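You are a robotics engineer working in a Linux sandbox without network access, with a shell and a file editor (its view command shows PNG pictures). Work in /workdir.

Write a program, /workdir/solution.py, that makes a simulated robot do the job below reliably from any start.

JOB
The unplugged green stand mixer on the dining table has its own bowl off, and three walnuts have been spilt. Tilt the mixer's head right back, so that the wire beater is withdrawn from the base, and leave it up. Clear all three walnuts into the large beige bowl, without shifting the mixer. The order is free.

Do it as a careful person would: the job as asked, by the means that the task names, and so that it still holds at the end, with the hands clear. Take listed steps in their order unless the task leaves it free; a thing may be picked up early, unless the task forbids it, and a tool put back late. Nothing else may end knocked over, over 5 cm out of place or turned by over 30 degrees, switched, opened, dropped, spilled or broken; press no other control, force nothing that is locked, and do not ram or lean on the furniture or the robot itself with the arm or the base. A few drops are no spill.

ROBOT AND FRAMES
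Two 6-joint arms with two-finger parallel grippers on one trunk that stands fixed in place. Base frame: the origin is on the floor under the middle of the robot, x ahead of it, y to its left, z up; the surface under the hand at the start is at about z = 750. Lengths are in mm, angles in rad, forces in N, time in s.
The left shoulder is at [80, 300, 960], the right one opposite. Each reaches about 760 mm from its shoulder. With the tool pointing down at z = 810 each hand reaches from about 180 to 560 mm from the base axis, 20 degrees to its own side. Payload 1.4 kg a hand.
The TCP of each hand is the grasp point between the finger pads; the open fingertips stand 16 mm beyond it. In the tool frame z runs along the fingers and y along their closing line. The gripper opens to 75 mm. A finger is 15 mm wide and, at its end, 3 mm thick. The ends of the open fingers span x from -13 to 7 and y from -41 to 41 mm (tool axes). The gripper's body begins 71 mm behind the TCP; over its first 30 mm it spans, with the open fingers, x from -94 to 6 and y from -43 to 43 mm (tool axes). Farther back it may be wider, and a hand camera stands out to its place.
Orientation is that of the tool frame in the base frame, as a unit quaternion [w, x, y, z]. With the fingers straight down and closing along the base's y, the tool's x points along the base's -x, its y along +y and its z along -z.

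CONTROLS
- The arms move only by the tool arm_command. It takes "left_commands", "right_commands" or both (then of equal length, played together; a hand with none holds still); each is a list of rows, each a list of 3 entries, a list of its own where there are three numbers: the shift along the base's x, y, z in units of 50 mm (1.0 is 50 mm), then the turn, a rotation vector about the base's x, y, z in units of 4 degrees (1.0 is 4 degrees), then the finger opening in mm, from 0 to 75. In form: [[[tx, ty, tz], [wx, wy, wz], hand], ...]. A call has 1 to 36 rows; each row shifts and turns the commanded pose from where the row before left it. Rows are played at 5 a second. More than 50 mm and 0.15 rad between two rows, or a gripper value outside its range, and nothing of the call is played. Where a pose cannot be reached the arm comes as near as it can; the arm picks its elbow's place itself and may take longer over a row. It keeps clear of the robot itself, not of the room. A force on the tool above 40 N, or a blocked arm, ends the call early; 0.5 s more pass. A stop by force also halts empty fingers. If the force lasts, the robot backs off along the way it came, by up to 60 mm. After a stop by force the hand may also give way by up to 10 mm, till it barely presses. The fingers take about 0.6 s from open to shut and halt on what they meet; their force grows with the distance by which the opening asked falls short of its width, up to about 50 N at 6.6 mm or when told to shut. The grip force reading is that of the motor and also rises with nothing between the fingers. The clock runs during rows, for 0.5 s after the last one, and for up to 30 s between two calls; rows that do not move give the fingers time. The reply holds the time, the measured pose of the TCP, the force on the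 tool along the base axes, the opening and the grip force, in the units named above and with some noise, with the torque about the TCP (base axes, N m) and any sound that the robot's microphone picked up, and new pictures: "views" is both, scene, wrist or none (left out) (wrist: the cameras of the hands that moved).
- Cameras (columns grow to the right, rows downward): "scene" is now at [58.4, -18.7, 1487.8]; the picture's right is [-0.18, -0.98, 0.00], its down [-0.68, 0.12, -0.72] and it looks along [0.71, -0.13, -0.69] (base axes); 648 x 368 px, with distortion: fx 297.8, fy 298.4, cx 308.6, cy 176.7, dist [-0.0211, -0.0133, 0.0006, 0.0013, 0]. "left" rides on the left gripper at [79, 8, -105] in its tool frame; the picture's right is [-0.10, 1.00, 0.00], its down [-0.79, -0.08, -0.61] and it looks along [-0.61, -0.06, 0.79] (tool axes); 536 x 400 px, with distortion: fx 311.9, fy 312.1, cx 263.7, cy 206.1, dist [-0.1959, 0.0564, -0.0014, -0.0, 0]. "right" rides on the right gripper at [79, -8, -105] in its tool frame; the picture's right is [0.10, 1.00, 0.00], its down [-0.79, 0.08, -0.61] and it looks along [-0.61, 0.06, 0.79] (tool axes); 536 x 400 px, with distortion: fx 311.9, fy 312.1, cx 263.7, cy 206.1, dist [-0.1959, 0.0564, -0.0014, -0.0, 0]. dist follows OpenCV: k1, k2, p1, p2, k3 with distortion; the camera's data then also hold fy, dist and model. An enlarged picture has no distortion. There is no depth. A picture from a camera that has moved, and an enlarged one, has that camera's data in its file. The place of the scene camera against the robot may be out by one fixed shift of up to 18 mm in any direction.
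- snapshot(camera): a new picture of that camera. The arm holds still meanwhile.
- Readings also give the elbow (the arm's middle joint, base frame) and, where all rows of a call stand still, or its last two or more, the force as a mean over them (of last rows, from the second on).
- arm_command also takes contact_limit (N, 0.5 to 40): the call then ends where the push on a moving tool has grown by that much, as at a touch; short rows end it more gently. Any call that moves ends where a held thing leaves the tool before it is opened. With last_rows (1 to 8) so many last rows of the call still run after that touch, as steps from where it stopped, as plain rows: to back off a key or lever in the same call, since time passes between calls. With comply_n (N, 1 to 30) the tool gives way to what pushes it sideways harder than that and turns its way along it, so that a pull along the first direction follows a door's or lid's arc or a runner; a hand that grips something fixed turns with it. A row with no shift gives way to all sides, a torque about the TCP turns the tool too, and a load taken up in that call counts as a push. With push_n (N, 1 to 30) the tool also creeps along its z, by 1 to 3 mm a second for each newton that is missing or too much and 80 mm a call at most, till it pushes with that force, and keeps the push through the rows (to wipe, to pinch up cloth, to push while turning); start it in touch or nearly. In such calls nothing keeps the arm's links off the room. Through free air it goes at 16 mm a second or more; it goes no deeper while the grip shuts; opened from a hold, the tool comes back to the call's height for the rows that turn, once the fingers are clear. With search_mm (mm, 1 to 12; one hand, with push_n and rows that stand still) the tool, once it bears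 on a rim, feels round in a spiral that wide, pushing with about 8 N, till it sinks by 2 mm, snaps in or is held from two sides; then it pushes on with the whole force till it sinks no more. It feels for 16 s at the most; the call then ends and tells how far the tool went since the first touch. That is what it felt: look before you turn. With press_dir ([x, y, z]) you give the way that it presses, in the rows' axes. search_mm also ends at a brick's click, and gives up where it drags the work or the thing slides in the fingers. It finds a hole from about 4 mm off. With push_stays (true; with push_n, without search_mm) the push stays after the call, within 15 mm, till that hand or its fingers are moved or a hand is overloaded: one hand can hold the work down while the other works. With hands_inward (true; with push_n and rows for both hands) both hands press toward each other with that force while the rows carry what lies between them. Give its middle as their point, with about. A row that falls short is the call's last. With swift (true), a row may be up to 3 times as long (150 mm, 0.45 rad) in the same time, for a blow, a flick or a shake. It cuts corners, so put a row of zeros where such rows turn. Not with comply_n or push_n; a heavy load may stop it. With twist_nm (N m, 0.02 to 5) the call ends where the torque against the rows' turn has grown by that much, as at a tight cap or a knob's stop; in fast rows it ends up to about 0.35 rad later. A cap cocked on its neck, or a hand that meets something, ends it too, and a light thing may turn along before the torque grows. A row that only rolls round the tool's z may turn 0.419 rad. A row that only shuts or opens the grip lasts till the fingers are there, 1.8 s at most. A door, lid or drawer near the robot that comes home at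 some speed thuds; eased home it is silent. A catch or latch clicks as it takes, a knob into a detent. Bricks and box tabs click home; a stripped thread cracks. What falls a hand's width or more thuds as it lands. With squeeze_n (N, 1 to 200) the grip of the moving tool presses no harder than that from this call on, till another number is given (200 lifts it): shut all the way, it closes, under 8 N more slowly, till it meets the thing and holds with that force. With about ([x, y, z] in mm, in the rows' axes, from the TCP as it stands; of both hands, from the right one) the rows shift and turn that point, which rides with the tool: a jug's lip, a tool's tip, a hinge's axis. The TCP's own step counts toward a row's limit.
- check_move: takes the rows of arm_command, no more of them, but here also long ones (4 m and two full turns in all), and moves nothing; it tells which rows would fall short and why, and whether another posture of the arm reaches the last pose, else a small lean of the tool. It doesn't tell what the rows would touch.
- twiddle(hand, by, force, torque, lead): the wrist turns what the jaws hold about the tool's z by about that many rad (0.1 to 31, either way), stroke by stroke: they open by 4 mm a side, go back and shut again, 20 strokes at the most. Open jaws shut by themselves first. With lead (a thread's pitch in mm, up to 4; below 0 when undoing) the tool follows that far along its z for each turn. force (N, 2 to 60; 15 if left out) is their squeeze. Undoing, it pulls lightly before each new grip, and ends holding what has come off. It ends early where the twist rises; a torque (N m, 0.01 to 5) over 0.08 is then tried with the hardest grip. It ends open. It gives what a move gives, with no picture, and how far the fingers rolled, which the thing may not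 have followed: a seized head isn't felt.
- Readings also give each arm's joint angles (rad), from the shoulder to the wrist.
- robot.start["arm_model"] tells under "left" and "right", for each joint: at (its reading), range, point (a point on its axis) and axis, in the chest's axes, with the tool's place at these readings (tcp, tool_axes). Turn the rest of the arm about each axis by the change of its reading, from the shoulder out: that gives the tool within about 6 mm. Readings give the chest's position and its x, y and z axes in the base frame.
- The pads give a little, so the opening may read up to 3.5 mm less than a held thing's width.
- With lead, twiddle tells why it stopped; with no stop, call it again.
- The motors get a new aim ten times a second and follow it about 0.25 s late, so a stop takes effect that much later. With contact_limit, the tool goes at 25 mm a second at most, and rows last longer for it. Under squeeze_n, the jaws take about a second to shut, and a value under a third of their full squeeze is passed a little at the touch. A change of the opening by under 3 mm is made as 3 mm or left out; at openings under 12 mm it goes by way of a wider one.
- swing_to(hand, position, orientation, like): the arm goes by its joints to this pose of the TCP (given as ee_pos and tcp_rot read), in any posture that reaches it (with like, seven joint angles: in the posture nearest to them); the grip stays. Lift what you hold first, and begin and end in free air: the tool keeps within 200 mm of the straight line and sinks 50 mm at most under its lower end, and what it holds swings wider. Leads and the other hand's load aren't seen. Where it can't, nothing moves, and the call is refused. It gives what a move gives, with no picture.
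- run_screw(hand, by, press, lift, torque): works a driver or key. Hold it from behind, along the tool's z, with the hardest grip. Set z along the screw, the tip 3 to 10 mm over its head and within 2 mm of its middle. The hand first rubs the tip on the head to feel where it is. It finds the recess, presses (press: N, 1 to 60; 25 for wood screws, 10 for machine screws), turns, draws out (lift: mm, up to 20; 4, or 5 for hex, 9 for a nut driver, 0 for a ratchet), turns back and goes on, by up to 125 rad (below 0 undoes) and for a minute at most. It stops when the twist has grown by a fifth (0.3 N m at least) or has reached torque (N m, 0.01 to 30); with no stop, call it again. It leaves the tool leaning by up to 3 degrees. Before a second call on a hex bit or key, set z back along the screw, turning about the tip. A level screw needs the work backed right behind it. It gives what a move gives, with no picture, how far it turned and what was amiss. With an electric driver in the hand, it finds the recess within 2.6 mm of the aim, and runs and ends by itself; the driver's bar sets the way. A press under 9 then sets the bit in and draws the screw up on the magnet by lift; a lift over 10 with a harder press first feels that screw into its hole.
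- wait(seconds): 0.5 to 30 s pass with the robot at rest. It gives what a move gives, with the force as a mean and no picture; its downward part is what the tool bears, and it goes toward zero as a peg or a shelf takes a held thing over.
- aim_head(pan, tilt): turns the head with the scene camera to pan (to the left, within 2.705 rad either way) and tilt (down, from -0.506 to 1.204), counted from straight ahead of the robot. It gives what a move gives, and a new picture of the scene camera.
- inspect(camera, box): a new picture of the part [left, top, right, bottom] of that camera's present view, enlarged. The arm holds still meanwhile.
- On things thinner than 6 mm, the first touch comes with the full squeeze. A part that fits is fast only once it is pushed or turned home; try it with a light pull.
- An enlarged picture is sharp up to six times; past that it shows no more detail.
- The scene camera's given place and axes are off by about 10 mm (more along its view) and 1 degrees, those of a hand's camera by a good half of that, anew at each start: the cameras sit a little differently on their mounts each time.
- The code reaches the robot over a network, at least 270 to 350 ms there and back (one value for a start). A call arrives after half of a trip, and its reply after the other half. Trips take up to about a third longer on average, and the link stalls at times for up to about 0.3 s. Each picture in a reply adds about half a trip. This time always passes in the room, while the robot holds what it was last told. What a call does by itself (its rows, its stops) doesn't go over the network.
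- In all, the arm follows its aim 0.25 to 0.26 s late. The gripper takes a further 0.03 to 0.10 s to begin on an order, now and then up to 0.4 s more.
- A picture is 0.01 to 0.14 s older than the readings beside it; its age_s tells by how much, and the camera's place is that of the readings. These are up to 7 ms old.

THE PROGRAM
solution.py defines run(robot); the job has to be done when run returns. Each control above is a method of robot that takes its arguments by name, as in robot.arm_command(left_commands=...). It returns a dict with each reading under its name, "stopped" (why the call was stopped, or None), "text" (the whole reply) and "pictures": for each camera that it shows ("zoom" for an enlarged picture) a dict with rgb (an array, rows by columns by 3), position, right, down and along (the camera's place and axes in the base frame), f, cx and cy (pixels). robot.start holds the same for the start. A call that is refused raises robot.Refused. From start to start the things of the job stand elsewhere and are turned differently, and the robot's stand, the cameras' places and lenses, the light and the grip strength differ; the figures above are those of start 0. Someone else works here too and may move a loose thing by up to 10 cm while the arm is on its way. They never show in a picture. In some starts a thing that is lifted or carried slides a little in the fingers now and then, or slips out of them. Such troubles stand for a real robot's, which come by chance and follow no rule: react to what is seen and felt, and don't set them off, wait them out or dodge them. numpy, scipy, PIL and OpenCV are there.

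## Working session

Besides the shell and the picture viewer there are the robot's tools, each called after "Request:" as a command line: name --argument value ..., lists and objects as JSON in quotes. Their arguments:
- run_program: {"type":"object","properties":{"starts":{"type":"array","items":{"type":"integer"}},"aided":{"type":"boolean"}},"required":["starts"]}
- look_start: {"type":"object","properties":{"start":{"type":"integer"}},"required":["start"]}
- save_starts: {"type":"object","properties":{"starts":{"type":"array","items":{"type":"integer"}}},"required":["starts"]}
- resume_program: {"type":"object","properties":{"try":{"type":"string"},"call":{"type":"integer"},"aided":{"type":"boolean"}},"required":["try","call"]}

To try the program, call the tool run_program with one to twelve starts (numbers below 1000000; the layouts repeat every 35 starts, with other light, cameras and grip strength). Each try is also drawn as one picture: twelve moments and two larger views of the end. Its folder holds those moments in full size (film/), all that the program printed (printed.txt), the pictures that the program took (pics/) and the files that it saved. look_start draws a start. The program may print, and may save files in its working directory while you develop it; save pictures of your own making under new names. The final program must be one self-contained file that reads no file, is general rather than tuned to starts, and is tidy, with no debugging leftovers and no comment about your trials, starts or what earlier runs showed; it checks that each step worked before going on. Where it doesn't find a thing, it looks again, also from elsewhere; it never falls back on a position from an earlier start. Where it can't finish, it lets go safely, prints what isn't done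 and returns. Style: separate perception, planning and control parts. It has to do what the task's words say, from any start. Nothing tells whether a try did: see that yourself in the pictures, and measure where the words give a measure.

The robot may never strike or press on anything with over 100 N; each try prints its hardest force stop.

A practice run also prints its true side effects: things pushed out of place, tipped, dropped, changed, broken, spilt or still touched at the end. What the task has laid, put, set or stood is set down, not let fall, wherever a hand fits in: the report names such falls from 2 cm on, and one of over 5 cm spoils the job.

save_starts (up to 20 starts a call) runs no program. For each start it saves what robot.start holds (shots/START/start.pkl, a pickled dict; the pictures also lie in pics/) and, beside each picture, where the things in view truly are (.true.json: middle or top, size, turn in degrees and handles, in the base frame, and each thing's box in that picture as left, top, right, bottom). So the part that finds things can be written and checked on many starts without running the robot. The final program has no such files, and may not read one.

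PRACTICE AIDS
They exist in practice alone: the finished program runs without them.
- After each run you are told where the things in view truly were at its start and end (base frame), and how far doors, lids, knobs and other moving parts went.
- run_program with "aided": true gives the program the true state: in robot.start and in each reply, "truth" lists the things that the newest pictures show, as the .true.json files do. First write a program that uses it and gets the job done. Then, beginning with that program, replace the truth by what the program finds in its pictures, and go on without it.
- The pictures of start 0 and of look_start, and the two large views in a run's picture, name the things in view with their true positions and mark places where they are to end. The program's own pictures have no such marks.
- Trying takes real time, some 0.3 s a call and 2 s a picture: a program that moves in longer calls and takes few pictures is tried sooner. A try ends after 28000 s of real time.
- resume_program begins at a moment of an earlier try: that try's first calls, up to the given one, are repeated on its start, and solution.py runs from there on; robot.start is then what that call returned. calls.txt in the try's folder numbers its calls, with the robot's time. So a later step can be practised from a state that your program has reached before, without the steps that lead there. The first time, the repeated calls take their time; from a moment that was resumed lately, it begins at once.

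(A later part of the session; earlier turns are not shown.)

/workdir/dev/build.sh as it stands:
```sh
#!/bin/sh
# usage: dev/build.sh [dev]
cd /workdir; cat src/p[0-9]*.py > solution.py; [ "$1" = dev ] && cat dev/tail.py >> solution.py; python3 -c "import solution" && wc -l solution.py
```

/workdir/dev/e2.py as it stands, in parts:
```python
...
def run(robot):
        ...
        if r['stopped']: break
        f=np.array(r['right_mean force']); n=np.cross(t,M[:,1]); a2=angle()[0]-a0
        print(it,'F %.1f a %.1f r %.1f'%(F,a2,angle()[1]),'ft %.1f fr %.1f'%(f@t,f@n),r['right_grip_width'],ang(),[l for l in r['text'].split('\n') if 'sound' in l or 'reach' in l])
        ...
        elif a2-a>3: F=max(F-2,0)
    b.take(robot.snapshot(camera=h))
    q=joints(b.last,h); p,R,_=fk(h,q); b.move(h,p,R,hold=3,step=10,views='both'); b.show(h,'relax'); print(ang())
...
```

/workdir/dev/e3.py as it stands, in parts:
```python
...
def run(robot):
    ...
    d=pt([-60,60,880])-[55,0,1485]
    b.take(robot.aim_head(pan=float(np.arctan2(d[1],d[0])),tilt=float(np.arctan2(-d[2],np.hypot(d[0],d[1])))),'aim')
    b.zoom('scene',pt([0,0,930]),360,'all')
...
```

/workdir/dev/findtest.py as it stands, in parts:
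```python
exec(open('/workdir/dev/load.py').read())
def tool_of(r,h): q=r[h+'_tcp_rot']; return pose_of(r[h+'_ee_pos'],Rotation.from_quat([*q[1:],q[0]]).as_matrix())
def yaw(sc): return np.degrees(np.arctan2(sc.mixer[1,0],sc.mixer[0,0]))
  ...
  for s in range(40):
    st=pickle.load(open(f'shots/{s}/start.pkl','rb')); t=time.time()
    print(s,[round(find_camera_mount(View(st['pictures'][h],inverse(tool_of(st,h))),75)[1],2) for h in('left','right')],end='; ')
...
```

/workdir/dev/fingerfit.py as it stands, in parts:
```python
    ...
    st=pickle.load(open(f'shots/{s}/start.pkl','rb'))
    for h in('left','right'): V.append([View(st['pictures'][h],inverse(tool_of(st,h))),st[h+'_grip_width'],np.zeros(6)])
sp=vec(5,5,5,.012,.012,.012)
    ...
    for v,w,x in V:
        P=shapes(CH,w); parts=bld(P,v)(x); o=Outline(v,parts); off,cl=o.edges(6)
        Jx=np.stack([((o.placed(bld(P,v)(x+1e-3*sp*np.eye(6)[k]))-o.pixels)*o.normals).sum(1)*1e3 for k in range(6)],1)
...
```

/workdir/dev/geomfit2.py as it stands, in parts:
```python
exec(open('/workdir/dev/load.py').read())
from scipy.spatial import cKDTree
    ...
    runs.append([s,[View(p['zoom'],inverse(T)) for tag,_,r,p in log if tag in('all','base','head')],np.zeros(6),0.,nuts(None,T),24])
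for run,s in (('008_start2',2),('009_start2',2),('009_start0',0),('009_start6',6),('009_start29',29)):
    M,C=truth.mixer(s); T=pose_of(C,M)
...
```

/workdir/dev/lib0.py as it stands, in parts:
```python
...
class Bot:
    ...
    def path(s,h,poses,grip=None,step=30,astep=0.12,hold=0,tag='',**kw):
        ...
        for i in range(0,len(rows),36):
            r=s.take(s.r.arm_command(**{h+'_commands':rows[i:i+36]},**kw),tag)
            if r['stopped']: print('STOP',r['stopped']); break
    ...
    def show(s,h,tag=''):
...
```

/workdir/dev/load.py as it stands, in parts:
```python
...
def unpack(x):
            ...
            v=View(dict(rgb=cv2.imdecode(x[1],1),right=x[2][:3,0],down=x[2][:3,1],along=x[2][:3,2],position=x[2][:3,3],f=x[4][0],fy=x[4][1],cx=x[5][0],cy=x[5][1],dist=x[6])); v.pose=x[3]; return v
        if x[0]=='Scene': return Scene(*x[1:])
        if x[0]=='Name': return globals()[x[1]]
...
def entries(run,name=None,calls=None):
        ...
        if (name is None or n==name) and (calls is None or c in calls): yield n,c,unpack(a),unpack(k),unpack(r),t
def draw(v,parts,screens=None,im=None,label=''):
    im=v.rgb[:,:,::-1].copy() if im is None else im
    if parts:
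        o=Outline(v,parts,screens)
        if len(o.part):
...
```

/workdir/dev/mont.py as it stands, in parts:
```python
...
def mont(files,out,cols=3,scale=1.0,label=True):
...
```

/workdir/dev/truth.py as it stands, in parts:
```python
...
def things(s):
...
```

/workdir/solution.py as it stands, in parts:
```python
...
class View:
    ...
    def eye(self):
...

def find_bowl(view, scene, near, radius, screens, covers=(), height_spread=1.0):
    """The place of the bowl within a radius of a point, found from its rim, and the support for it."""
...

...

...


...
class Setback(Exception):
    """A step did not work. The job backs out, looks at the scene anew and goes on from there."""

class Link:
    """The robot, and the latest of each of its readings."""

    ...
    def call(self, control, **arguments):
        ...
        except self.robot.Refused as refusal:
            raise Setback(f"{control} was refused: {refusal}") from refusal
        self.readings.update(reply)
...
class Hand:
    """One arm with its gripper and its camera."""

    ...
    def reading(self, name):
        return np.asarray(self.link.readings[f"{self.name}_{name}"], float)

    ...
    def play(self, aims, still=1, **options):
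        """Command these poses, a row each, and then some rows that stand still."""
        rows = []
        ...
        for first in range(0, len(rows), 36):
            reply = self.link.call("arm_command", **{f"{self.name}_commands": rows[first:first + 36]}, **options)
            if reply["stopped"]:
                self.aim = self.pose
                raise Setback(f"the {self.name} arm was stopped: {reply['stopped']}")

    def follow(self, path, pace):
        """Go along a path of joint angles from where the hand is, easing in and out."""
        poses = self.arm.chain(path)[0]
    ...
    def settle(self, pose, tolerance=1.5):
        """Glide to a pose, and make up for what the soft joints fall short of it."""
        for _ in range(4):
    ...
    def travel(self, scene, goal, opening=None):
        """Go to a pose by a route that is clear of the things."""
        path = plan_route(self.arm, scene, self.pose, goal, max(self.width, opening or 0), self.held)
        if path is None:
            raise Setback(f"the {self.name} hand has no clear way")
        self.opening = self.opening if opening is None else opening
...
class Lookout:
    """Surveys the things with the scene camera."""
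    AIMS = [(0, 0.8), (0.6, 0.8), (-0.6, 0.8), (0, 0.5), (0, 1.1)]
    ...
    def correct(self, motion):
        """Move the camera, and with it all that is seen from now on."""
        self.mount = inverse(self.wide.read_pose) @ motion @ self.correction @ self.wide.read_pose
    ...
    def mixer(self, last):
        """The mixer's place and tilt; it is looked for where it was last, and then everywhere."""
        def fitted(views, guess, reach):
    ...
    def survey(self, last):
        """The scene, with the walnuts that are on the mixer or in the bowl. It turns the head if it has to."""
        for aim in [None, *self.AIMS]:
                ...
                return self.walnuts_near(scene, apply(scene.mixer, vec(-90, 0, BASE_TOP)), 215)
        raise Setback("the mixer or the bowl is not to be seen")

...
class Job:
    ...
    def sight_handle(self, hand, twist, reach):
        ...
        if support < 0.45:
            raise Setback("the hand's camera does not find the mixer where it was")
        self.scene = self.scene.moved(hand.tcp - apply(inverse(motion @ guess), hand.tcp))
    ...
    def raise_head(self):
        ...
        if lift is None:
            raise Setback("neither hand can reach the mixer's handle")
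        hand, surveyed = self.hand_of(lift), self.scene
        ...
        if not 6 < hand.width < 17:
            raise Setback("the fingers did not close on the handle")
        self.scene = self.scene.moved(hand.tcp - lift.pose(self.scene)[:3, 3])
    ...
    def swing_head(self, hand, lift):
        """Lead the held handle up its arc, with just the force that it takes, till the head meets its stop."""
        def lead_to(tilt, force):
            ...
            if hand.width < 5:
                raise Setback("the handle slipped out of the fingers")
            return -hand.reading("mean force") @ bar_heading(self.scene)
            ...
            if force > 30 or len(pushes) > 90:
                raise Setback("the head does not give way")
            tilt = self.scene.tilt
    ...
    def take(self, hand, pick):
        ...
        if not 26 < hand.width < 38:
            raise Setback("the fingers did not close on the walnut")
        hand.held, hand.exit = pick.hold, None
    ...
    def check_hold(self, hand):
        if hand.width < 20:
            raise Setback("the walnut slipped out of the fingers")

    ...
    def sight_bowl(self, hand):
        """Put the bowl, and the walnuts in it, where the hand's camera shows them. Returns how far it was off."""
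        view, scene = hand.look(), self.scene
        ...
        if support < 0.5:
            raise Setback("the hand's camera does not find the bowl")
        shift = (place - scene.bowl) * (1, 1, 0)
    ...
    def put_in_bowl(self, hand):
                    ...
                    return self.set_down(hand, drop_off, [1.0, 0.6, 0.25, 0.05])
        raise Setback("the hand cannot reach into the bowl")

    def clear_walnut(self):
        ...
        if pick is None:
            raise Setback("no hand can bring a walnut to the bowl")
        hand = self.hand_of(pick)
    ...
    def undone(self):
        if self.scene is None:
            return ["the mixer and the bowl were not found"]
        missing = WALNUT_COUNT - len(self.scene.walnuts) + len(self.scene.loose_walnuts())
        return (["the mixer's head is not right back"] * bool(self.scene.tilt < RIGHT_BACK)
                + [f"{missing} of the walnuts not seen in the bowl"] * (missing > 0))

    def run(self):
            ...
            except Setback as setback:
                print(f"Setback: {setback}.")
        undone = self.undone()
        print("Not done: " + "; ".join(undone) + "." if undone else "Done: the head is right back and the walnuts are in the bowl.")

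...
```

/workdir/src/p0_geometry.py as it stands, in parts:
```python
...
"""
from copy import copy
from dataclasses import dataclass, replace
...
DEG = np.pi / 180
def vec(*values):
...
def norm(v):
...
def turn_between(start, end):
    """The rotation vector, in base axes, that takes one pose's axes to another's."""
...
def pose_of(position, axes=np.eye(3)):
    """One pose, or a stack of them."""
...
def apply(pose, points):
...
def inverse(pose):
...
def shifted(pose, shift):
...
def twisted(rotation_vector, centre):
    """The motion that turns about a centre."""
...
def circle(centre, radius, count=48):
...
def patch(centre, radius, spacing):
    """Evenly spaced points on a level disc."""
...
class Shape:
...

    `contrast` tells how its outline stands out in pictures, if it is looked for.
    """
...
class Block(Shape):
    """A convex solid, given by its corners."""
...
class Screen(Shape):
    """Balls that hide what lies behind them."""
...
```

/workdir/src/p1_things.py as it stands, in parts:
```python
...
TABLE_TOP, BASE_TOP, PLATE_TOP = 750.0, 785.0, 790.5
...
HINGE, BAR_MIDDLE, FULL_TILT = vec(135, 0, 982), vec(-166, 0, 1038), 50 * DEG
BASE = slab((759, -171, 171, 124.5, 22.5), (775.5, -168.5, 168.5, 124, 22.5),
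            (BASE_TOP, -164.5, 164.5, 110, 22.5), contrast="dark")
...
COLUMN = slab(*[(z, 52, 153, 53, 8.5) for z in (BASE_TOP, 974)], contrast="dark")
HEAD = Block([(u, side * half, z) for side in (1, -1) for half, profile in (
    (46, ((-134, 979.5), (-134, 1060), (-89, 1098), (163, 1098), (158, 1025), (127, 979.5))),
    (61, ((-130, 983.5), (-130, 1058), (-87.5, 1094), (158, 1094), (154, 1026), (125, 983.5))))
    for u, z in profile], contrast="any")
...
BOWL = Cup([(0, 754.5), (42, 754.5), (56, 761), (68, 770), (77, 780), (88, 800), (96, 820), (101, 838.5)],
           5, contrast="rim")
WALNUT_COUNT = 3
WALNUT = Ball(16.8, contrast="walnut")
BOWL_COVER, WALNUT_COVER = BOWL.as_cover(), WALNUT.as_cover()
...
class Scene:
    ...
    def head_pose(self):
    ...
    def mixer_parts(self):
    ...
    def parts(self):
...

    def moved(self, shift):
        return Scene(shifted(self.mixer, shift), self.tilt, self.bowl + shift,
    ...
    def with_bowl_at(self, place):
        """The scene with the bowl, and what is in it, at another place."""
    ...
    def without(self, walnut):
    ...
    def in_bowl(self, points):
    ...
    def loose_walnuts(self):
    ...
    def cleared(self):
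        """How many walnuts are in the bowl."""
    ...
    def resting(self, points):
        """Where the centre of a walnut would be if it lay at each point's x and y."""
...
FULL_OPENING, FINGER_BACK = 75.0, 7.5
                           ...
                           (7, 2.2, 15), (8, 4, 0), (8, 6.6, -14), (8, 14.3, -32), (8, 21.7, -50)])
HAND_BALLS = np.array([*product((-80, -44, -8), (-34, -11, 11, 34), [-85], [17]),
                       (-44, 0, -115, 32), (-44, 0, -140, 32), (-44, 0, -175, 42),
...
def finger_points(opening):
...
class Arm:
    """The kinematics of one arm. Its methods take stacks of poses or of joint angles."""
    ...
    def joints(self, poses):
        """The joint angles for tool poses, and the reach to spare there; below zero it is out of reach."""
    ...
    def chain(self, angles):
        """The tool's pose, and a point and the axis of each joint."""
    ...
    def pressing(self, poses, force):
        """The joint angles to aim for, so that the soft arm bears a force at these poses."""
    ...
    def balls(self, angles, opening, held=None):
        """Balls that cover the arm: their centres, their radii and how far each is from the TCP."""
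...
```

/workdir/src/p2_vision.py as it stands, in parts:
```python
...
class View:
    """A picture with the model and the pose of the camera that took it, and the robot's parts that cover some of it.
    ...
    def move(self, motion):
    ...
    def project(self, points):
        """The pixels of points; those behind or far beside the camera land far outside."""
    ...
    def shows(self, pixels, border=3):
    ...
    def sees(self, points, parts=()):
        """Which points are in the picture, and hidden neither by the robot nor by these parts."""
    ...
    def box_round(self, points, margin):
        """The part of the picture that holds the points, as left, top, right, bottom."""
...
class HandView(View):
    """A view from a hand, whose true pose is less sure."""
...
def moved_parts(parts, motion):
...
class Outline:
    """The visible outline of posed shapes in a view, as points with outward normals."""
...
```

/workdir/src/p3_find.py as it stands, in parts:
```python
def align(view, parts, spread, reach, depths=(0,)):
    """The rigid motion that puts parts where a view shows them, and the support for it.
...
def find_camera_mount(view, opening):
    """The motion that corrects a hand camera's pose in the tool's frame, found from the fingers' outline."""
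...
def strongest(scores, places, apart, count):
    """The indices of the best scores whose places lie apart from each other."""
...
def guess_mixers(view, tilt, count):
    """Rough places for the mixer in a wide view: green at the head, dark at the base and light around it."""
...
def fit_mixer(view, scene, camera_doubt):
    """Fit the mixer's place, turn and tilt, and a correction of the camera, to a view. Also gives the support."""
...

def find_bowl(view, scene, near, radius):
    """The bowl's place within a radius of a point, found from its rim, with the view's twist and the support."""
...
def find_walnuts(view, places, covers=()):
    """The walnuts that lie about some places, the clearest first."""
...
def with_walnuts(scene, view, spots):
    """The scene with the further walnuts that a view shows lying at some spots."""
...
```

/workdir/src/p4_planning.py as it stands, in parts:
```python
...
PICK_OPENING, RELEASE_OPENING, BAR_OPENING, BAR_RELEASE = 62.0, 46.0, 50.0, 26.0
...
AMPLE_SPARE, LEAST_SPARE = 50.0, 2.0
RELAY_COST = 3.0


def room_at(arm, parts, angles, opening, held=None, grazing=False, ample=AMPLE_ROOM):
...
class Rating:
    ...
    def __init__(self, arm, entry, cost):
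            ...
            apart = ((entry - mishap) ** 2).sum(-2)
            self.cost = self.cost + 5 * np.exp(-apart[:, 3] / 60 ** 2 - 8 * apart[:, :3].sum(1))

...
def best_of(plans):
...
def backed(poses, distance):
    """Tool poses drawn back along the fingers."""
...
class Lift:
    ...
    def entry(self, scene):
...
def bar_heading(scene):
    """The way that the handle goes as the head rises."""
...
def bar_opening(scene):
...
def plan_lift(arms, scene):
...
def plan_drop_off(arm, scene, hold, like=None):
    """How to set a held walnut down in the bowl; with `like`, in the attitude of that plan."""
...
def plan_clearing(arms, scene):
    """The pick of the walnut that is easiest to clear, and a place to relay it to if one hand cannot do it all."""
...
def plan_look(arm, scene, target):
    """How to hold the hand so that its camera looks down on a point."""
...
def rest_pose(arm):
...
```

```bash
cd /workdir && sed -i 's/self.cost + 5 \* np.exp/self.cost + 3 * np.exp/' src/p4_planning.py && sed -i 's/^from copy import copy/from contextlib import contextmanager\nfrom copy import copy/' src/p0_geometry.py && cat >> src/p4_planning.py <<'E'


def search_spots(scene, view):
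    """Where a hand should look for a lost walnut: first where the view is blocked, then near the things."""
    middle = scene.middle()
    spots = scene.resting(patch(middle, SEARCH_RADIUS, 20))
    spots = spots[~scene.in_bowl(spots) & (COLUMN.distance(apply(inverse(scene.mixer), spots)) > 10)]
    scores = 150 * ~view.sees(spots, scene.parts()[1:]) - norm(spots - middle - TABLE_TOP * Z)
    return spots[strongest(scores, spots, 140, 14)]
E
python3 - <<'E'
def sub(s,a,b):
    assert s.count(a)==1,(a,s.count(a)); return s.replace(a,b)
s=open('/workdir/src/p4_planning.py').read()
s=sub(s,"RELAY_COST = 3.0\n","RELAY_COST = 3.0\nSEARCH_RADIUS = 380.0\n")
open('/workdir/src/p4_planning.py','w').write(s)
s=open('/workdir/src/p1_things.py').read()
s=sub(s,"    def moved(self, shift):",'''    def middle(self):
        """The point on the floor half way between the bowl and the front of the mixer."""
        return (self.bowl + apply(self.mixer, -120 * X)) * (0.5, 0.5, 0)

    def moved(self, shift):''')
open('/workdir/src/p1_things.py','w').write(s)
E
cat > src/p5_control.py <<'E'


# ======================================================================================
# Control
# ======================================================================================

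TRAVEL_PACE, CARRY_PACE, NEAR_PACE = 36.0, 22.0, 10.0  # mm a row
WALNUT_SQUEEZE, BAR_SQUEEZE = 18, 30
RIGHT_BACK = FULL_TILT - 2.5 * DEG
MOST_STEPS = 22


class Setback(Exception):
    """A step did not work. The job backs out, looks at the scene anew and goes on from there."""


class Link:
    """The robot, and the latest of each of its readings."""

    def __init__(self, robot):
        self.robot, self.readings = robot, dict(robot.start)

    def call(self, control, **arguments):
        try:
            reply = getattr(self.robot, control)(**arguments)
        except self.robot.Refused as refusal:
            raise Setback(f"{control} was refused: {refusal}") from refusal
        self.readings.update(reply)
        return reply

    def picture(self, camera):
        return self.call("snapshot", camera=camera)["pictures"][camera]


class Hand:
    """One arm with its gripper and its camera."""

    def __init__(self, link, name):
        self.link, self.name, self.arm = link, name, Arm(name)
        self.aim, self.opening = self.pose, FULL_OPENING
        self.pick = None  # how the walnut in the fingers was picked
        self.exit = None  # the least opening and the poses that lead out of a tight place
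        self.mount, self.mount_support = np.eye(4), 0.0
        self.calibrate(link.robot.start["pictures"][name])

    def reading(self, name):
        return np.asarray(self.link.readings[f"{self.name}_{name}"], float)

    @property
    def pose(self):
        return pose_of(self.tcp, Rotation.from_quat(np.roll(self.reading("tcp_rot"), -1)).as_matrix())

    @property
    def tcp(self):
        return self.reading("ee_pos")

    @property
    def width(self):
        return float(self.reading("grip_width"))

    @property
    def held(self):
        """Where a held walnut is in the tool's frame, or None."""
        return self.pick.hold if self.pick and self.width > 22 else None

    def screen(self):
        """This arm as a part that hides things from the scene camera."""
        centres, radii, _ = self.arm.balls(self.arm.joints(self.pose)[0], self.width)
        return Screen(centres, radii + 14), np.eye(4)

    def calibrate(self, picture):
        mount, support = find_camera_mount(View(picture, inverse(self.pose)), self.width)
        if support > max(self.mount_support, 0.7):
            self.mount, self.mount_support = mount, support

    def look(self):
        picture = self.link.picture(self.name)
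        covers = [(shape, self.pose) for shape in (PALM, *map(Block, finger_points(self.width)))]
        if self.held is not None:
            covers.append((WALNUT_COVER, self.pose @ pose_of(self.held)))
        return HandView(picture, self.pose @ self.mount @ inverse(self.pose), covers, self.tcp)

    def play(self, aims, still=1, **options):
        """Command these poses, a row each, and then some rows that stand still."""
        rows = []
        for aim in [*aims, *[aims[-1]] * still]:
            shift, rotation = (aim - self.aim)[:3, 3] / 50, turn_between(self.aim, aim) / (4 * DEG)
            rows.append([shift.tolist(), rotation.tolist(), float(self.opening)])
            self.aim = aim
        for first in range(0, len(rows), 36):
            reply = self.link.call("arm_command", **{f"{self.name}_commands": rows[first:first + 36]}, **options)
            if reply["stopped"]:
                self.aim = self.pose
                raise Setback(f"the {self.name} arm was stopped: {reply['stopped']}")

    def follow(self, path, pace):
        """Go along a path of joint angles from where the hand is, easing in and out."""
        poses = self.arm.chain(path)[0]
        turns = norm(np.array([turn_between(a, b) for a, b in zip(poses, poses[1:])]))
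        effort = np.r_[0, np.cumsum(np.maximum(norm(np.diff(poses[:, :3, 3], axis=0)), 280 * turns))] / pace
        rows = int(np.ceil(effort[-1])) + 2
        speed = np.minimum(np.minimum(np.arange(rows) + 1, rows - np.arange(rows)), 2.5)
        marks = effort[-1] * np.cumsum(speed) / speed.sum()
        self.aim = poses[0]
        self.play(self.arm.chain(np.stack([np.interp(marks, effort, joint) for joint in path.T], 1))[0])

    def glide(self, *poses, pace=NEAR_PACE):
        self.follow(between(self.arm.joints(np.array([self.pose, *poses]))[0]), pace)

    def settle(self, pose, tolerance=1.5):
        """Glide to a pose, and make up for what the soft joints fall short of it."""
        for _ in range(4):
            if norm(pose[:3, 3] - self.tcp) < tolerance:
                break
            self.glide(pose)

    def travel(self, scene, goal, opening):
        """Go to a pose by a route that is clear of the things."""
        path = plan_route(self.arm, scene, self.pose, goal, max(self.width, opening), self.held)
        if path is None:
            raise Setback(f"the {self.name} hand has no clear way")
        self.opening = opening
        self.follow(path, TRAVEL_PACE if self.held is None else CARRY_PACE)

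    @contextmanager
    def step_from(self, scene, entry, opening):
        """Go to the pose from which a step starts, and back out after it. If the step fails, plans are warned."""
        try:
            self.travel(scene, entry, opening)
            self.exit = opening, [self.pose]
            yield
        except Setback:
            self.arm.mishaps.append(entry)
            raise
        self.back_out()

    def back_out(self):
        if self.exit:
            (opening, poses), self.exit = self.exit, None
            if self.opening < opening:
                self.opening, self.pick = opening, None
                self.play([self.aim], still=3)
            if norm(poses[-1][:3, 3] - self.tcp) > 3:
                self.glide(*poses, pace=1.5 * NEAR_PACE)

    def grip(self, squeeze):
        self.opening = 0.0
        self.play([self.aim], still=4, squeeze_n=squeeze)

    def check_hold(self):
        if self.held is None:
            raise Setback("the walnut slipped out of the fingers")

    def set_down(self, reach):
        """Lower the held walnut to its place. It is let go as the hand backs out."""
        self.check_hold()
        way_out = [reach.pose(share) for share in (0.25, 0.6, 1.0)]
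        self.glide(*way_out[::-1], reach.pose(0.05))
        self.settle(reach.pose(), 2.5)
        self.check_hold()
        self.exit = RELEASE_OPENING, way_out

    def put_on_level(self, scene, put):
        with self.step_from(scene, put.pose(1.0), 0.0):
            self.set_down(put)

    def rest(self, scene):
        """Back out, put a held walnut back where it lay, and go aside."""
        self.back_out()
        if self.held is not None:
            self.put_on_level(scene, self.pick)
        self.pick = None
        if norm(self.tcp - rest_pose(self.arm)[:3, 3]) > 30:
            self.travel(scene, rest_pose(self.arm), FULL_OPENING)


class Lookout:
    """Surveys the things with the scene camera."""
    AIMS = [(0, 0.8), (0.6, 0.8), (-0.6, 0.8), (0, 0.5), (0, 1.1)]

    def __init__(self, link, hands):
        self.link, self.hands = link, hands
        self.mount, self.mount_doubt, self.wide = np.eye(4), 1.0, None

    @property
    def correction(self):
        return self.wide.pose @ inverse(self.wide.read_pose)

    def correct(self, motion):
        """Move the camera, and with it all that is seen from now on."""
        self.wide.pose = motion @ self.wide.pose
        self.mount = inverse(self.wide.read_pose) @ self.wide.pose

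    def look(self):
        self.wide = View(self.link.picture("scene"), covers=[hand.screen() for hand in self.hands])
        self.wide.pose = self.wide.read_pose @ self.mount

    def close_up(self, points):
        reply = self.link.call("inspect", camera="scene", box=self.wide.box_round(points, 12))
        return View(reply["pictures"]["zoom"], self.correction, self.wide.covers)

    def mixer(self, last):
        """The mixer's place and tilt; it is looked for where it was last, and then everywhere."""
        fits = [fit_mixer(self.wide, last.moved(-last.mixer[2, 3] * Z), self.mount_doubt)] if last else []
        if not fits or fits[0][2] < 0.7:
            fits += [fit_mixer(self.wide, guess, self.mount_doubt)
                     for tilt in np.linspace(0, FULL_TILT, 5) for guess in guess_mixers(self.wide, tilt, 4)]
        scene, rough, _ = max(fits, key=lambda fit: fit[2])
        corners = np.vstack([apply(scene.mixer, BASE.corners), apply(scene.head_pose(), HEAD.corners)])
        view = self.close_up(apply(inverse(rough), corners))
        view.pose = rough @ view.pose
        scene, fine, support = fit_mixer(view, scene, self.mount_doubt)
        if support < 0.55:
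            return None
        self.correct(fine @ rough)
        self.mount_doubt = 1e-3
        return scene

    def bowl(self, scene, last):
        """The scene with the bowl and the walnuts in it; it is looked for where it was last, and then everywhere."""
        for near, radius in [*([(last.bowl, 130)] if last else []), (scene.mixer[:3, 3], 620)]:
            place = find_bowl(self.wide, scene, near * (1, 1, 0), radius)[0]
            view = self.close_up(np.vstack([circle(place + z * Z, 125) for z in (TABLE_TOP, BOWL.rim_height)]))
            place, _, support = find_bowl(view, scene, place, 15)
            if support > 0.6:
                return with_walnuts(replace(scene, bowl=place, walnuts=()), view, patch(place, 70, 3))
        return None

    def walnuts_near(self, scene, centre, radius):
        if not self.wide.shows(self.wide.project(centre)):
            return scene
        return with_walnuts(scene, self.close_up(circle(centre, radius)), patch(centre, radius, 3))

    def survey(self, last):
        """The scene, with the walnuts that are on the mixer or in the bowl. It turns the head if it has to."""
        for aim in [None, *self.AIMS]:
            if aim:
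                self.link.call("aim_head", pan=aim[0], tilt=aim[1])
            self.look()
            scene = self.mixer(last)
            scene = scene and self.bowl(scene, last)
            if scene:
                return self.walnuts_near(scene, apply(scene.mixer, vec(-90, 0, BASE_TOP)), 215)
        raise Setback("the mixer or the bowl is not to be seen")


class Job:
    """Surveys the scene, does the next step that it calls for, and surveys it again."""

    def __init__(self, robot):
        self.link = Link(robot)
        self.hands = [Hand(self.link, name) for name in ("left", "right")]
        self.arms = [hand.arm for hand in self.hands]
        self.lookout = Lookout(self.link, self.hands)
        self.scene = None
        self.misses = []  # the places where a hand's camera found no walnut

    def hand_of(self, plan):
        return self.hands[self.arms.index(plan.arm)]

    # ----- The mixer's head

    def sight_handle(self, hand, twist, reach):
        """Shift the scene to where the hand's camera shows the mixer. Returns the view's twist."""
        guess = twisted(twist, hand.tcp)
        motion, support = align(hand.look(), moved_parts(self.scene.mixer_parts(), guess),
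                                vec(25, 25, 25, *[HandView.TWIST_DOUBT] * 3), reach, vec(-0.3, 0, 0.3) * reach)
        if support < 0.45:
            raise Setback("the hand's camera does not find the mixer where it was")
        self.scene = self.scene.moved(hand.tcp - apply(inverse(motion @ guess), hand.tcp))
        return turn_between(np.eye(4), motion @ guess)

    def raise_head(self):
        lift = plan_lift(self.arms, self.scene)
        if lift is None:
            raise Setback("neither hand can reach the mixer's handle")
        hand, surveyed, twist = self.hand_of(lift), self.scene, 0 * Z
        with hand.step_from(self.scene, lift.entry(self.scene), bar_opening(self.scene)):
            for reach, distance in ((84, 40), (36, 0), (24, 0)):
                twist = self.sight_handle(hand, twist, reach)
                hand.settle(backed(lift.pose(self.scene), distance))
            self.lookout.correct(pose_of((self.scene.mixer - surveyed.mixer)[:3, 3] * (1, 1, 0)))
            hand.grip(BAR_SQUEEZE)
            if not 6 < hand.width < 17:
                raise Setback("the fingers did not close on the handle")
            self.scene = self.scene.moved(hand.tcp - lift.pose(self.scene)[:3, 3])
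            try:
                self.swing_head(hand, lift)
            finally:
                hand.exit = BAR_RELEASE, [backed(hand.pose, 25), backed(hand.pose, 70)]

    def swing_head(self, hand, lift):
        """Lead the held handle up its arc, with just the force that it takes, till the head meets its stop."""
        def lead_to(tilt, force):
            stage = replace(self.scene, tilt=tilt)
            aim = hand.arm.chain(hand.arm.pressing(lift.pose(stage), force * bar_heading(stage)))[0]
            rows = 1 + int(max(norm((aim - hand.aim)[:3, 3]) / NEAR_PACE, norm(turn_between(hand.aim, aim)) / 0.04))
            way = np.linspace(*hand.arm.joints(np.array([hand.aim, aim]))[0], rows + 1)[1:]
            hand.play(hand.arm.chain(way)[0], still=3)
            asked, now = (apply(inverse(stage.mixer), point) - HINGE for point in (lift.pose(stage)[:3, 3], hand.tcp))
            self.scene = replace(stage, tilt=tilt + np.arctan2(np.cross(asked, now)[1], asked @ now))
            if hand.width < 5:
                raise Setback("the handle slipped out of the fingers")
            return -hand.reading("mean force") @ bar_heading(self.scene)

        hand.aim, force, pushes = hand.pose, 4.0, []
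        while self.scene.tilt < FULL_TILT - 5 * DEG:
            if force > 30 or len(pushes) > 90:
                raise Setback("the head does not give way")
            tilt = self.scene.tilt
            pushes.append(lead_to(tilt + 1.5 * DEG, force))
            force = max(0.0, force + np.interp(self.scene.tilt - tilt, vec(0.4, 1.3, 2.2, 4) * DEG, (2, 0, 0, -2)))
        running = np.median(pushes[-4:] or [13.0])
        for tilt in np.arange(self.scene.tilt + 1.5 * DEG, FULL_TILT + 4 * DEG, 0.5 * DEG):
            if lead_to(tilt, force) > running + 3.5 and self.scene.tilt > RIGHT_BACK:
                break
        lead_to(self.scene.tilt - 0.4 * DEG, 0.0)

    # ----- The walnuts

    def sight_walnut(self, hand, pick, leeway):
        """The pick, moved to where the hand's camera shows its walnut."""
        steps = np.linspace(-leeway, leeway, 13)
        found = find_walnuts(hand.look(), pick.place + np.array(list(product(steps, repeat=3))))
        nearest = min(found, key=lambda centre: norm(centre - pick.place), default=None)
        if nearest is None or norm(nearest - pick.place) > 1.3 * leeway:
            self.misses.append(pick.place)
            raise Setback("the hand's camera does not find the walnut where it was")
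        return replace(pick, place=nearest)

    def take(self, hand, pick):
        with hand.step_from(self.scene, pick.pose(1.0), PICK_OPENING):
            others = self.scene.without(pick.place)
            for leeway, share in ((24, 0.4), (15, 0.0), (12, 0.0)):
                pick = self.sight_walnut(hand, pick, leeway)
                hand.settle(pick.pose(share))
            hand.grip(WALNUT_SQUEEZE)
            if not 26 < hand.width < 40:
                raise Setback("the fingers did not close on the walnut")
            self.scene, hand.pick, hand.exit = others, pick, (0.0, [pick.pose(0.4), pick.pose(1.0)])
        hand.check_hold()

    def sight_bowl(self, hand):
        """Put the bowl, and the walnuts in it, where the hand's camera shows them. Returns how far it was off."""
        view, before = hand.look(), self.scene
        place, twist, support = find_bowl(view, before, before.bowl, 130)
        if support < 0.55:
            raise Setback("the hand's camera does not find the bowl")
        view.move(twisted(-twist, view.pivot))
        moved = before.with_bowl_at(place)
        scene = with_walnuts(replace(moved, walnuts=tuple(moved.loose_walnuts())), view, patch(place, 70, 3))
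        hidden = [c for c in moved.walnuts if all(norm(c - seen) > 27 for seen in scene.walnuts)]
        self.scene = replace(scene, walnuts=(*scene.walnuts, *hidden))
        return norm(place - before.bowl)

    def put_in_bowl(self, hand):
        for _ in range(3):
            hand.check_hold()
            drop_off = plan_drop_off(hand.arm, self.scene, hand.held)
            if drop_off is None:
                break
            with hand.step_from(self.scene, drop_off.pose(1.0), 0.0):
                if self.sight_bowl(hand) < 30:
                    drop_off = plan_drop_off(hand.arm, self.scene, drop_off.hold, like=drop_off)
                    if drop_off:
                        hand.set_down(drop_off)
                        return
        raise Setback("the hand cannot reach into the bowl")

    def clear_walnut(self):
        pick, relay = plan_clearing(self.arms, self.scene)
        if pick is None:
            raise Setback("no hand can bring a walnut to the bowl")
        hand = self.hand_of(pick)
        self.take(hand, pick)
        if relay:
            place = relay.place + hand.pick.place - pick.place
            hand.put_on_level(self.scene, replace(relay, place=place, hold=pick.hold))
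        else:
            self.put_in_bowl(hand)

    # ----- Looking round

    def look_by_hand(self, target):
        look = best_of(plan_look(arm, self.scene, target) for arm in self.arms)
        if look:
            hand = self.hand_of(look)
            hand.travel(self.scene, look.pose(), FULL_OPENING)
            if self.scene.in_bowl(target):
                self.sight_bowl(hand)
            else:
                self.scene = with_walnuts(self.scene, hand.look(), patch(target, 150, 3))
            hand.rest(self.scene)

    def looks(self):
        """Look at the scene, pausing after each look: the survey, into the bowl, over the table and behind things."""
        self.scene = self.lookout.survey(self.scene)
        yield
        self.look_by_hand(self.scene.resting(self.scene.bowl))
        yield
        middle = self.scene.middle() + TABLE_TOP * Z
        for tile in sorted(patch(middle, SEARCH_RADIUS, 220), key=lambda tile: norm(tile - middle)):
            self.scene = self.lookout.walnuts_near(self.scene, tile, 175)
            yield
        for spot in search_spots(self.scene, self.lookout.wide):
            self.look_by_hand(spot)
            yield

    def look_round(self):
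        """Look till the next step is plain or all the walnuts are seen in the bowl."""
        for _ in self.looks():
            for centre in self.scene.loose_walnuts():
                if sum(norm(centre - miss) < 25 for miss in self.misses) >= 3:
                    self.scene = self.scene.without(centre)
            if self.scene.tilt < RIGHT_BACK or self.scene.loose_walnuts() or self.scene.cleared() >= WALNUT_COUNT:
                return

    # ----- The job as a whole

    def make_ready(self):
        """Bring the hands out of the scene camera's view, and calibrate their cameras again where that is unsure."""
        for hand in self.hands:
            hand.glide(shifted(hand.pose, 30 * Z), rest_pose(hand.arm), pace=TRAVEL_PACE)
            if hand.mount_support < 0.85:
                hand.calibrate(self.link.picture(hand.name))

    def rest_hands(self):
        if self.scene is None:
            self.make_ready()
        else:
            for hand in self.hands:
                hand.rest(self.scene)

    def next_step(self):
        if self.scene.tilt < RIGHT_BACK:
            return self.raise_head
        if self.scene.cleared() < WALNUT_COUNT and self.scene.loose_walnuts():
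            return self.clear_walnut
        return None

    def undone(self):
        if self.scene is None:
            return ["the mixer and the bowl were not found"]
        missing = WALNUT_COUNT - self.scene.cleared()
        return (["the mixer's head is not right back"] * bool(self.scene.tilt < RIGHT_BACK)
                + [f"{missing} of the walnuts not seen in the bowl"] * (missing > 0))

    def run(self):
        """The last two rounds begin no new step, so that the hands can let go and come clear."""
        for rounds_left in range(MOST_STEPS + 2, 0, -1):
            try:
                self.rest_hands()
                self.look_round()
                step = self.next_step()
                if step is None or rounds_left <= 2:
                    break
                step()
            except Setback as setback:
                print(f"Setback: {setback}.")
        undone = "; ".join(self.undone())
        print(f"Not done: {undone}." if undone else "Done: the head is right back and the walnuts are in the bowl.")


def run(robot):
    Job(robot).run()
E
python3 - <<'E'
s=open('/workdir/src/p1_things.py').read()
s=s.replace("HAND_BALLS = ","PALM = Block(list(product((-94, 8), (-75, 75), (-66, -100))))\nHAND_BALLS = ",1)
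open('/workdir/src/p1_things.py','w').write(s)
E
cat > dev/tail.py <<'E'


# ---------------- development logging ----------------
import pickle as _pk, time as _tm, traceback as _tb
np.set_printoptions(suppress=True, precision=1, linewidth=200)
_LOG=[]; _TRUTH={}; _CALLS=[]; _TXT=[]; _print=print
def _say(*a): _TXT.append(' '.join(str(x) for x in a))
def print(*a): _say(*a); _print('[%d]'%len(_CALLS),*a)
def _short(t):
    return t['name'][-6:], (t['now'] if 'now' in t else [round(v) for v in t['centre']])
_call=Link.call
def _logged(self, control, **a):
    r=_call(self, control, **a)
    if 'truth' in r and r.get('pictures'):
        _TRUTH['now']=r['truth']
    _CALLS.append((control,{k:v for k,v in a.items() if 'commands' not in k},{k:v for k,v in r.items() if k!='pictures'}))
    for l in r.get('text','').split('\n'):
        if 'sound' in l or 'reach' in l: print('   '+l[:150])
    return r
Link.call=_logged
def _pack(x):
    if isinstance(x,View): return ('View2',cv2.imencode('.png',x.rgb)[1],x.read_pose,x.pose.copy(),x.focal,x.centre,x.distortion,type(x).__name__,_pack(list(x.covers)),x.pivot)
    if isinstance(x,Scene): return ('Scene',x.mixer,x.tilt,x.bowl,x.walnuts)
    if isinstance(x,Shape):
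        for n,v in globals().items():
            if v is x: return ('Name',n)
        if isinstance(x,Block): return ('Block',x.corners)
        if isinstance(x,Screen): return ('Screen',x.centres,x.radii)
        if isinstance(x,Cup): return ('Name','BOWL_COVER')
        return ('Name','WALNUT_COVER')
    if isinstance(x,(list,tuple)): return [_pack(v) for v in x]
    if isinstance(x,dict): return {k:_pack(v) for k,v in x.items()}
    if isinstance(x,np.ndarray) and x.size>3000: return x.astype(np.float32)
    return x
def _wrap(name,show):
    f=globals()[name]
    def g(*a,**k):
        if (name=='align' and isinstance(a[1][0][0],Edge)) or (name=='fit_mixer' and a[0].distortion.any()): return f(*a,**k)
        pa=_pack(a); r=f(*a,**k)
        _LOG.append((name,len(_CALLS),pa,_pack(k),_pack(r),_TRUTH.get('now')))
        _say('  [%d] %s%s %s'%(len(_CALLS),name,'*' if isinstance(a[0],HandView) else '',show(r,*a,**k)))
        return r
    globals()[name]=g
def _tr(n): return [np.array(t['centre']) for t in _TRUTH.get('now') or [] if t['name']==n]
def _err(c,n):
    t=_tr(n)
    return (c-min(t,key=lambda p:norm(p-c))).round(0) if t else ''
_wrap('align',lambda r,v,*a,**k:'shift %s turn %s sup %.2f'%(apply(r[0],v.eye+150*v.pose[:3,2])-v.eye-150*v.pose[:3,2],turn_between(np.eye(4),r[0])/DEG,r[1]))
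_wrap('fit_mixer',lambda r,*a,**k:'%s yaw %.1f tilt %.1f sup %.2f %s'%(r[0].mixer[:3,3],np.degrees(np.arctan2(r[0].mixer[1,0],r[0].mixer[0,0])),r[0].tilt/DEG,r[2],[_short(t) for t in _TRUTH.get('now') or [] if t['name'] in('stand mixer','stand mixer head')]))
_wrap('find_bowl',lambda r,*a,**k:'%s tw %s sup %.2f err %s'%(r[0],r[1][:2]/DEG,r[2],_err(r[0]+796*Z,'batter bowl')))
_wrap('find_walnuts',lambda r,*a,**k:' '.join('%s e%s'%(c.round(0),_err(c,'walnut')) for c in r)+' (%d)'%len(_tr('walnut')))
def _zyz(R):
    a=Rotation.from_matrix(R).as_euler('ZYZ',degrees=True); return np.round([a[0],180-a[1],a[2]])
def _plan(name):
    f=globals()[name]
    def g(*a,**k):
        t=_tm.process_time(); r=f(*a,**k)
        for p in (r if isinstance(r,tuple) else [r]):
            if isinstance(p,Reach): _say('  %s %s %s %s merit %.1f (%.0fs)'%(name,p.arm.name,p.place,_zyz(p.axes),p.merit,_tm.process_time()-t))
            if isinstance(p,Lift): _say('  %s %s %s %.0f %.0f merit %.1f'%(name,p.arm.name,np.degrees([p.roll,p.slant,p.first_pitch,p.last_pitch]),p.sideways,p.depth,p.merit))
        return r
    globals()[name]=g
for _n in('plan_lift','plan_clearing','plan_drop_off'): _plan(_n)
_play=Hand.play
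def _play2(self,aims,still=1,**o):
    swing=still==3 and self.opening==0
    _play(self,aims,still,**o)
    if swing:
        sc=_JOB[0].scene; f=self.reading('mean force'); t=bar_heading(sc)
        _say('   [%d] from %.1f push %.1f rad %.1f w %.1f'%(len(_CALLS),sc.tilt/DEG,-f@t,f@np.cross(t,sc.mixer[:3,1]),self.width))
    elif still>=3:
        _say('   [%d] %s open %.0f width %.1f force %.1f tcp %s'%(len(_CALLS),self.name,self.opening,self.width,self.reading('finger_force'),self.tcp))
        if _AIDED[0] and _ZOOM and still==4: _JOB[0].lookout.close_up(circle(self.tcp,70))
Hand.play=_play2
_AIDED=[False]; _JOB=[None]; _ZOOM=True
def run(robot):
    _AIDED[0]='truth' in robot.start
    try:
        _JOB[0]=Job(robot); _say('mounts',[(h.mount[:3,3]+h.mount[:3,:3]@vec(79,0,-105)-vec(79,0,-105),round(h.mount_support,2)) for h in _JOB[0].hands])
        _JOB[0].run()
    except Exception: print(_tb.format_exc())
    print('time',_JOB[0].link.readings['time'],'cpu %.0f'%_tm.process_time())
    _pk.dump((_LOG,_CALLS),open('log.pkl','wb')); open('log.txt','w').write('\n'.join(_TXT)+'\n')
E
python3 - <<'E'
s=open('/workdir/dev/load.py').read()
s=s.replace("        if x[0]=='Scene'","""        if x[0]=='View2':
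            v=globals()[x[7]](dict(rgb=cv2.imdecode(x[1],1),right=x[2][:3,0],down=x[2][:3,1],along=x[2][:3,2],position=x[2][:3,3],f=x[4][0],fy=x[4][1],cx=x[5][0],cy=x[5][1],dist=x[6]),covers=unpack(x[8]),pivot=x[9]); v.pose=x[3]; return v
        if x[0]=='Screen': return Screen(x[1],x[2])
        if x[0]=='Scene'""")
s=s.replace("def draw(v,parts,screens=None,im=None,label='')","def draw(v,parts,im=None,label='')").replace("Outline(v,parts,screens)","Outline(v,parts)")
open('/workdir/dev/load.py','w').write(s)
E
dev/build.sh dev
cat > /tmp/a.py <<'E'
exec(open('/workdir/dev/load.py').read())
def tool_of(r,h): q=r[h+'_tcp_rot']; return pose_of(r[h+'_ee_pos'],Rotation.from_quat([*q[1:],q[0]]).as_matrix())
ims=[]
for run in ('009_start6','009_start2'):
    E=[e for e in entries('runs/'+run,'find_bowl') if e[2][0].distortion.any() and 'height_spread' in e[3]]
    for n,c,a,k,r,t in E:
        v=a[0]; v.__class__=HandView; v.covers=a[5]; v.pivot=a[5][0][1][:3,3]; t0=time.time()
        p,tw,s=find_bowl(v,a[1],a[2],130); tr=[x['centre'] for x in t if 'bowl' in x['name']][0]
        print(run,c,p+796*Z-tr,tw/DEG,round(s,2),round(time.time()-t0,1)); v.move(twisted(-tw,v.pivot))
        sc=with_walnuts(replace(a[1],bowl=p,walnuts=()),v,patch(p,70,3))
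        ims.append(draw(v,[(BOWL,pose_of(p)),*[(WALNUT,pose_of(w)) for w in sc.walnuts]],label='%s %d %.2f'%(run,c,s)))
mont(ims,'/tmp/m2.png',3)
S=[]
for s in range(40):
    st=pickle.load(open(f'shots/{s}/start.pkl','rb'))
    for h in('left','right'):
        m,sup=find_camera_mount(View(st['pictures'][h],inverse(tool_of(st,h))),st[h+'_grip_width']); S.append([*(apply(m,vec(79,0,-105))-vec(79,0,-105)),sup])
S=np.array(S); print(S.mean(0),S.std(0),np.sort(S[:,3])[:8]*100)
E
python3 /tmp/a.py
```

```text
1636 solution.py
009_start6 87 [-1.2 -5.9 -2.5] [1.5 4.4 0. ] 0.92 0.1
009_start6 117 [-1.4 -5.9 -2.3] [1.2 4.4 0. ] 0.99 0.1
009_start6 146 [-1.6 -8.8 -3.4] [1.9 4.2 0. ] 0.92 0.1
009_start6 189 [-2.6 -6.3 -3.8] [0.8 4.3 0. ] 1.0 0.1
009_start6 229 [-2.9 -8.  -3.2] [1.3 3.9 0. ] 0.96 0.1
009_start2 84 [0.7 0.9 0.1] [1.  1.7 0. ] 0.97 0.1
[0.3 0.4 1.8 1. ] [5.1 3.4 6.  0. ] [84.  84.  86.2 88.3 89.4 89.4 91.5 91.5]
```

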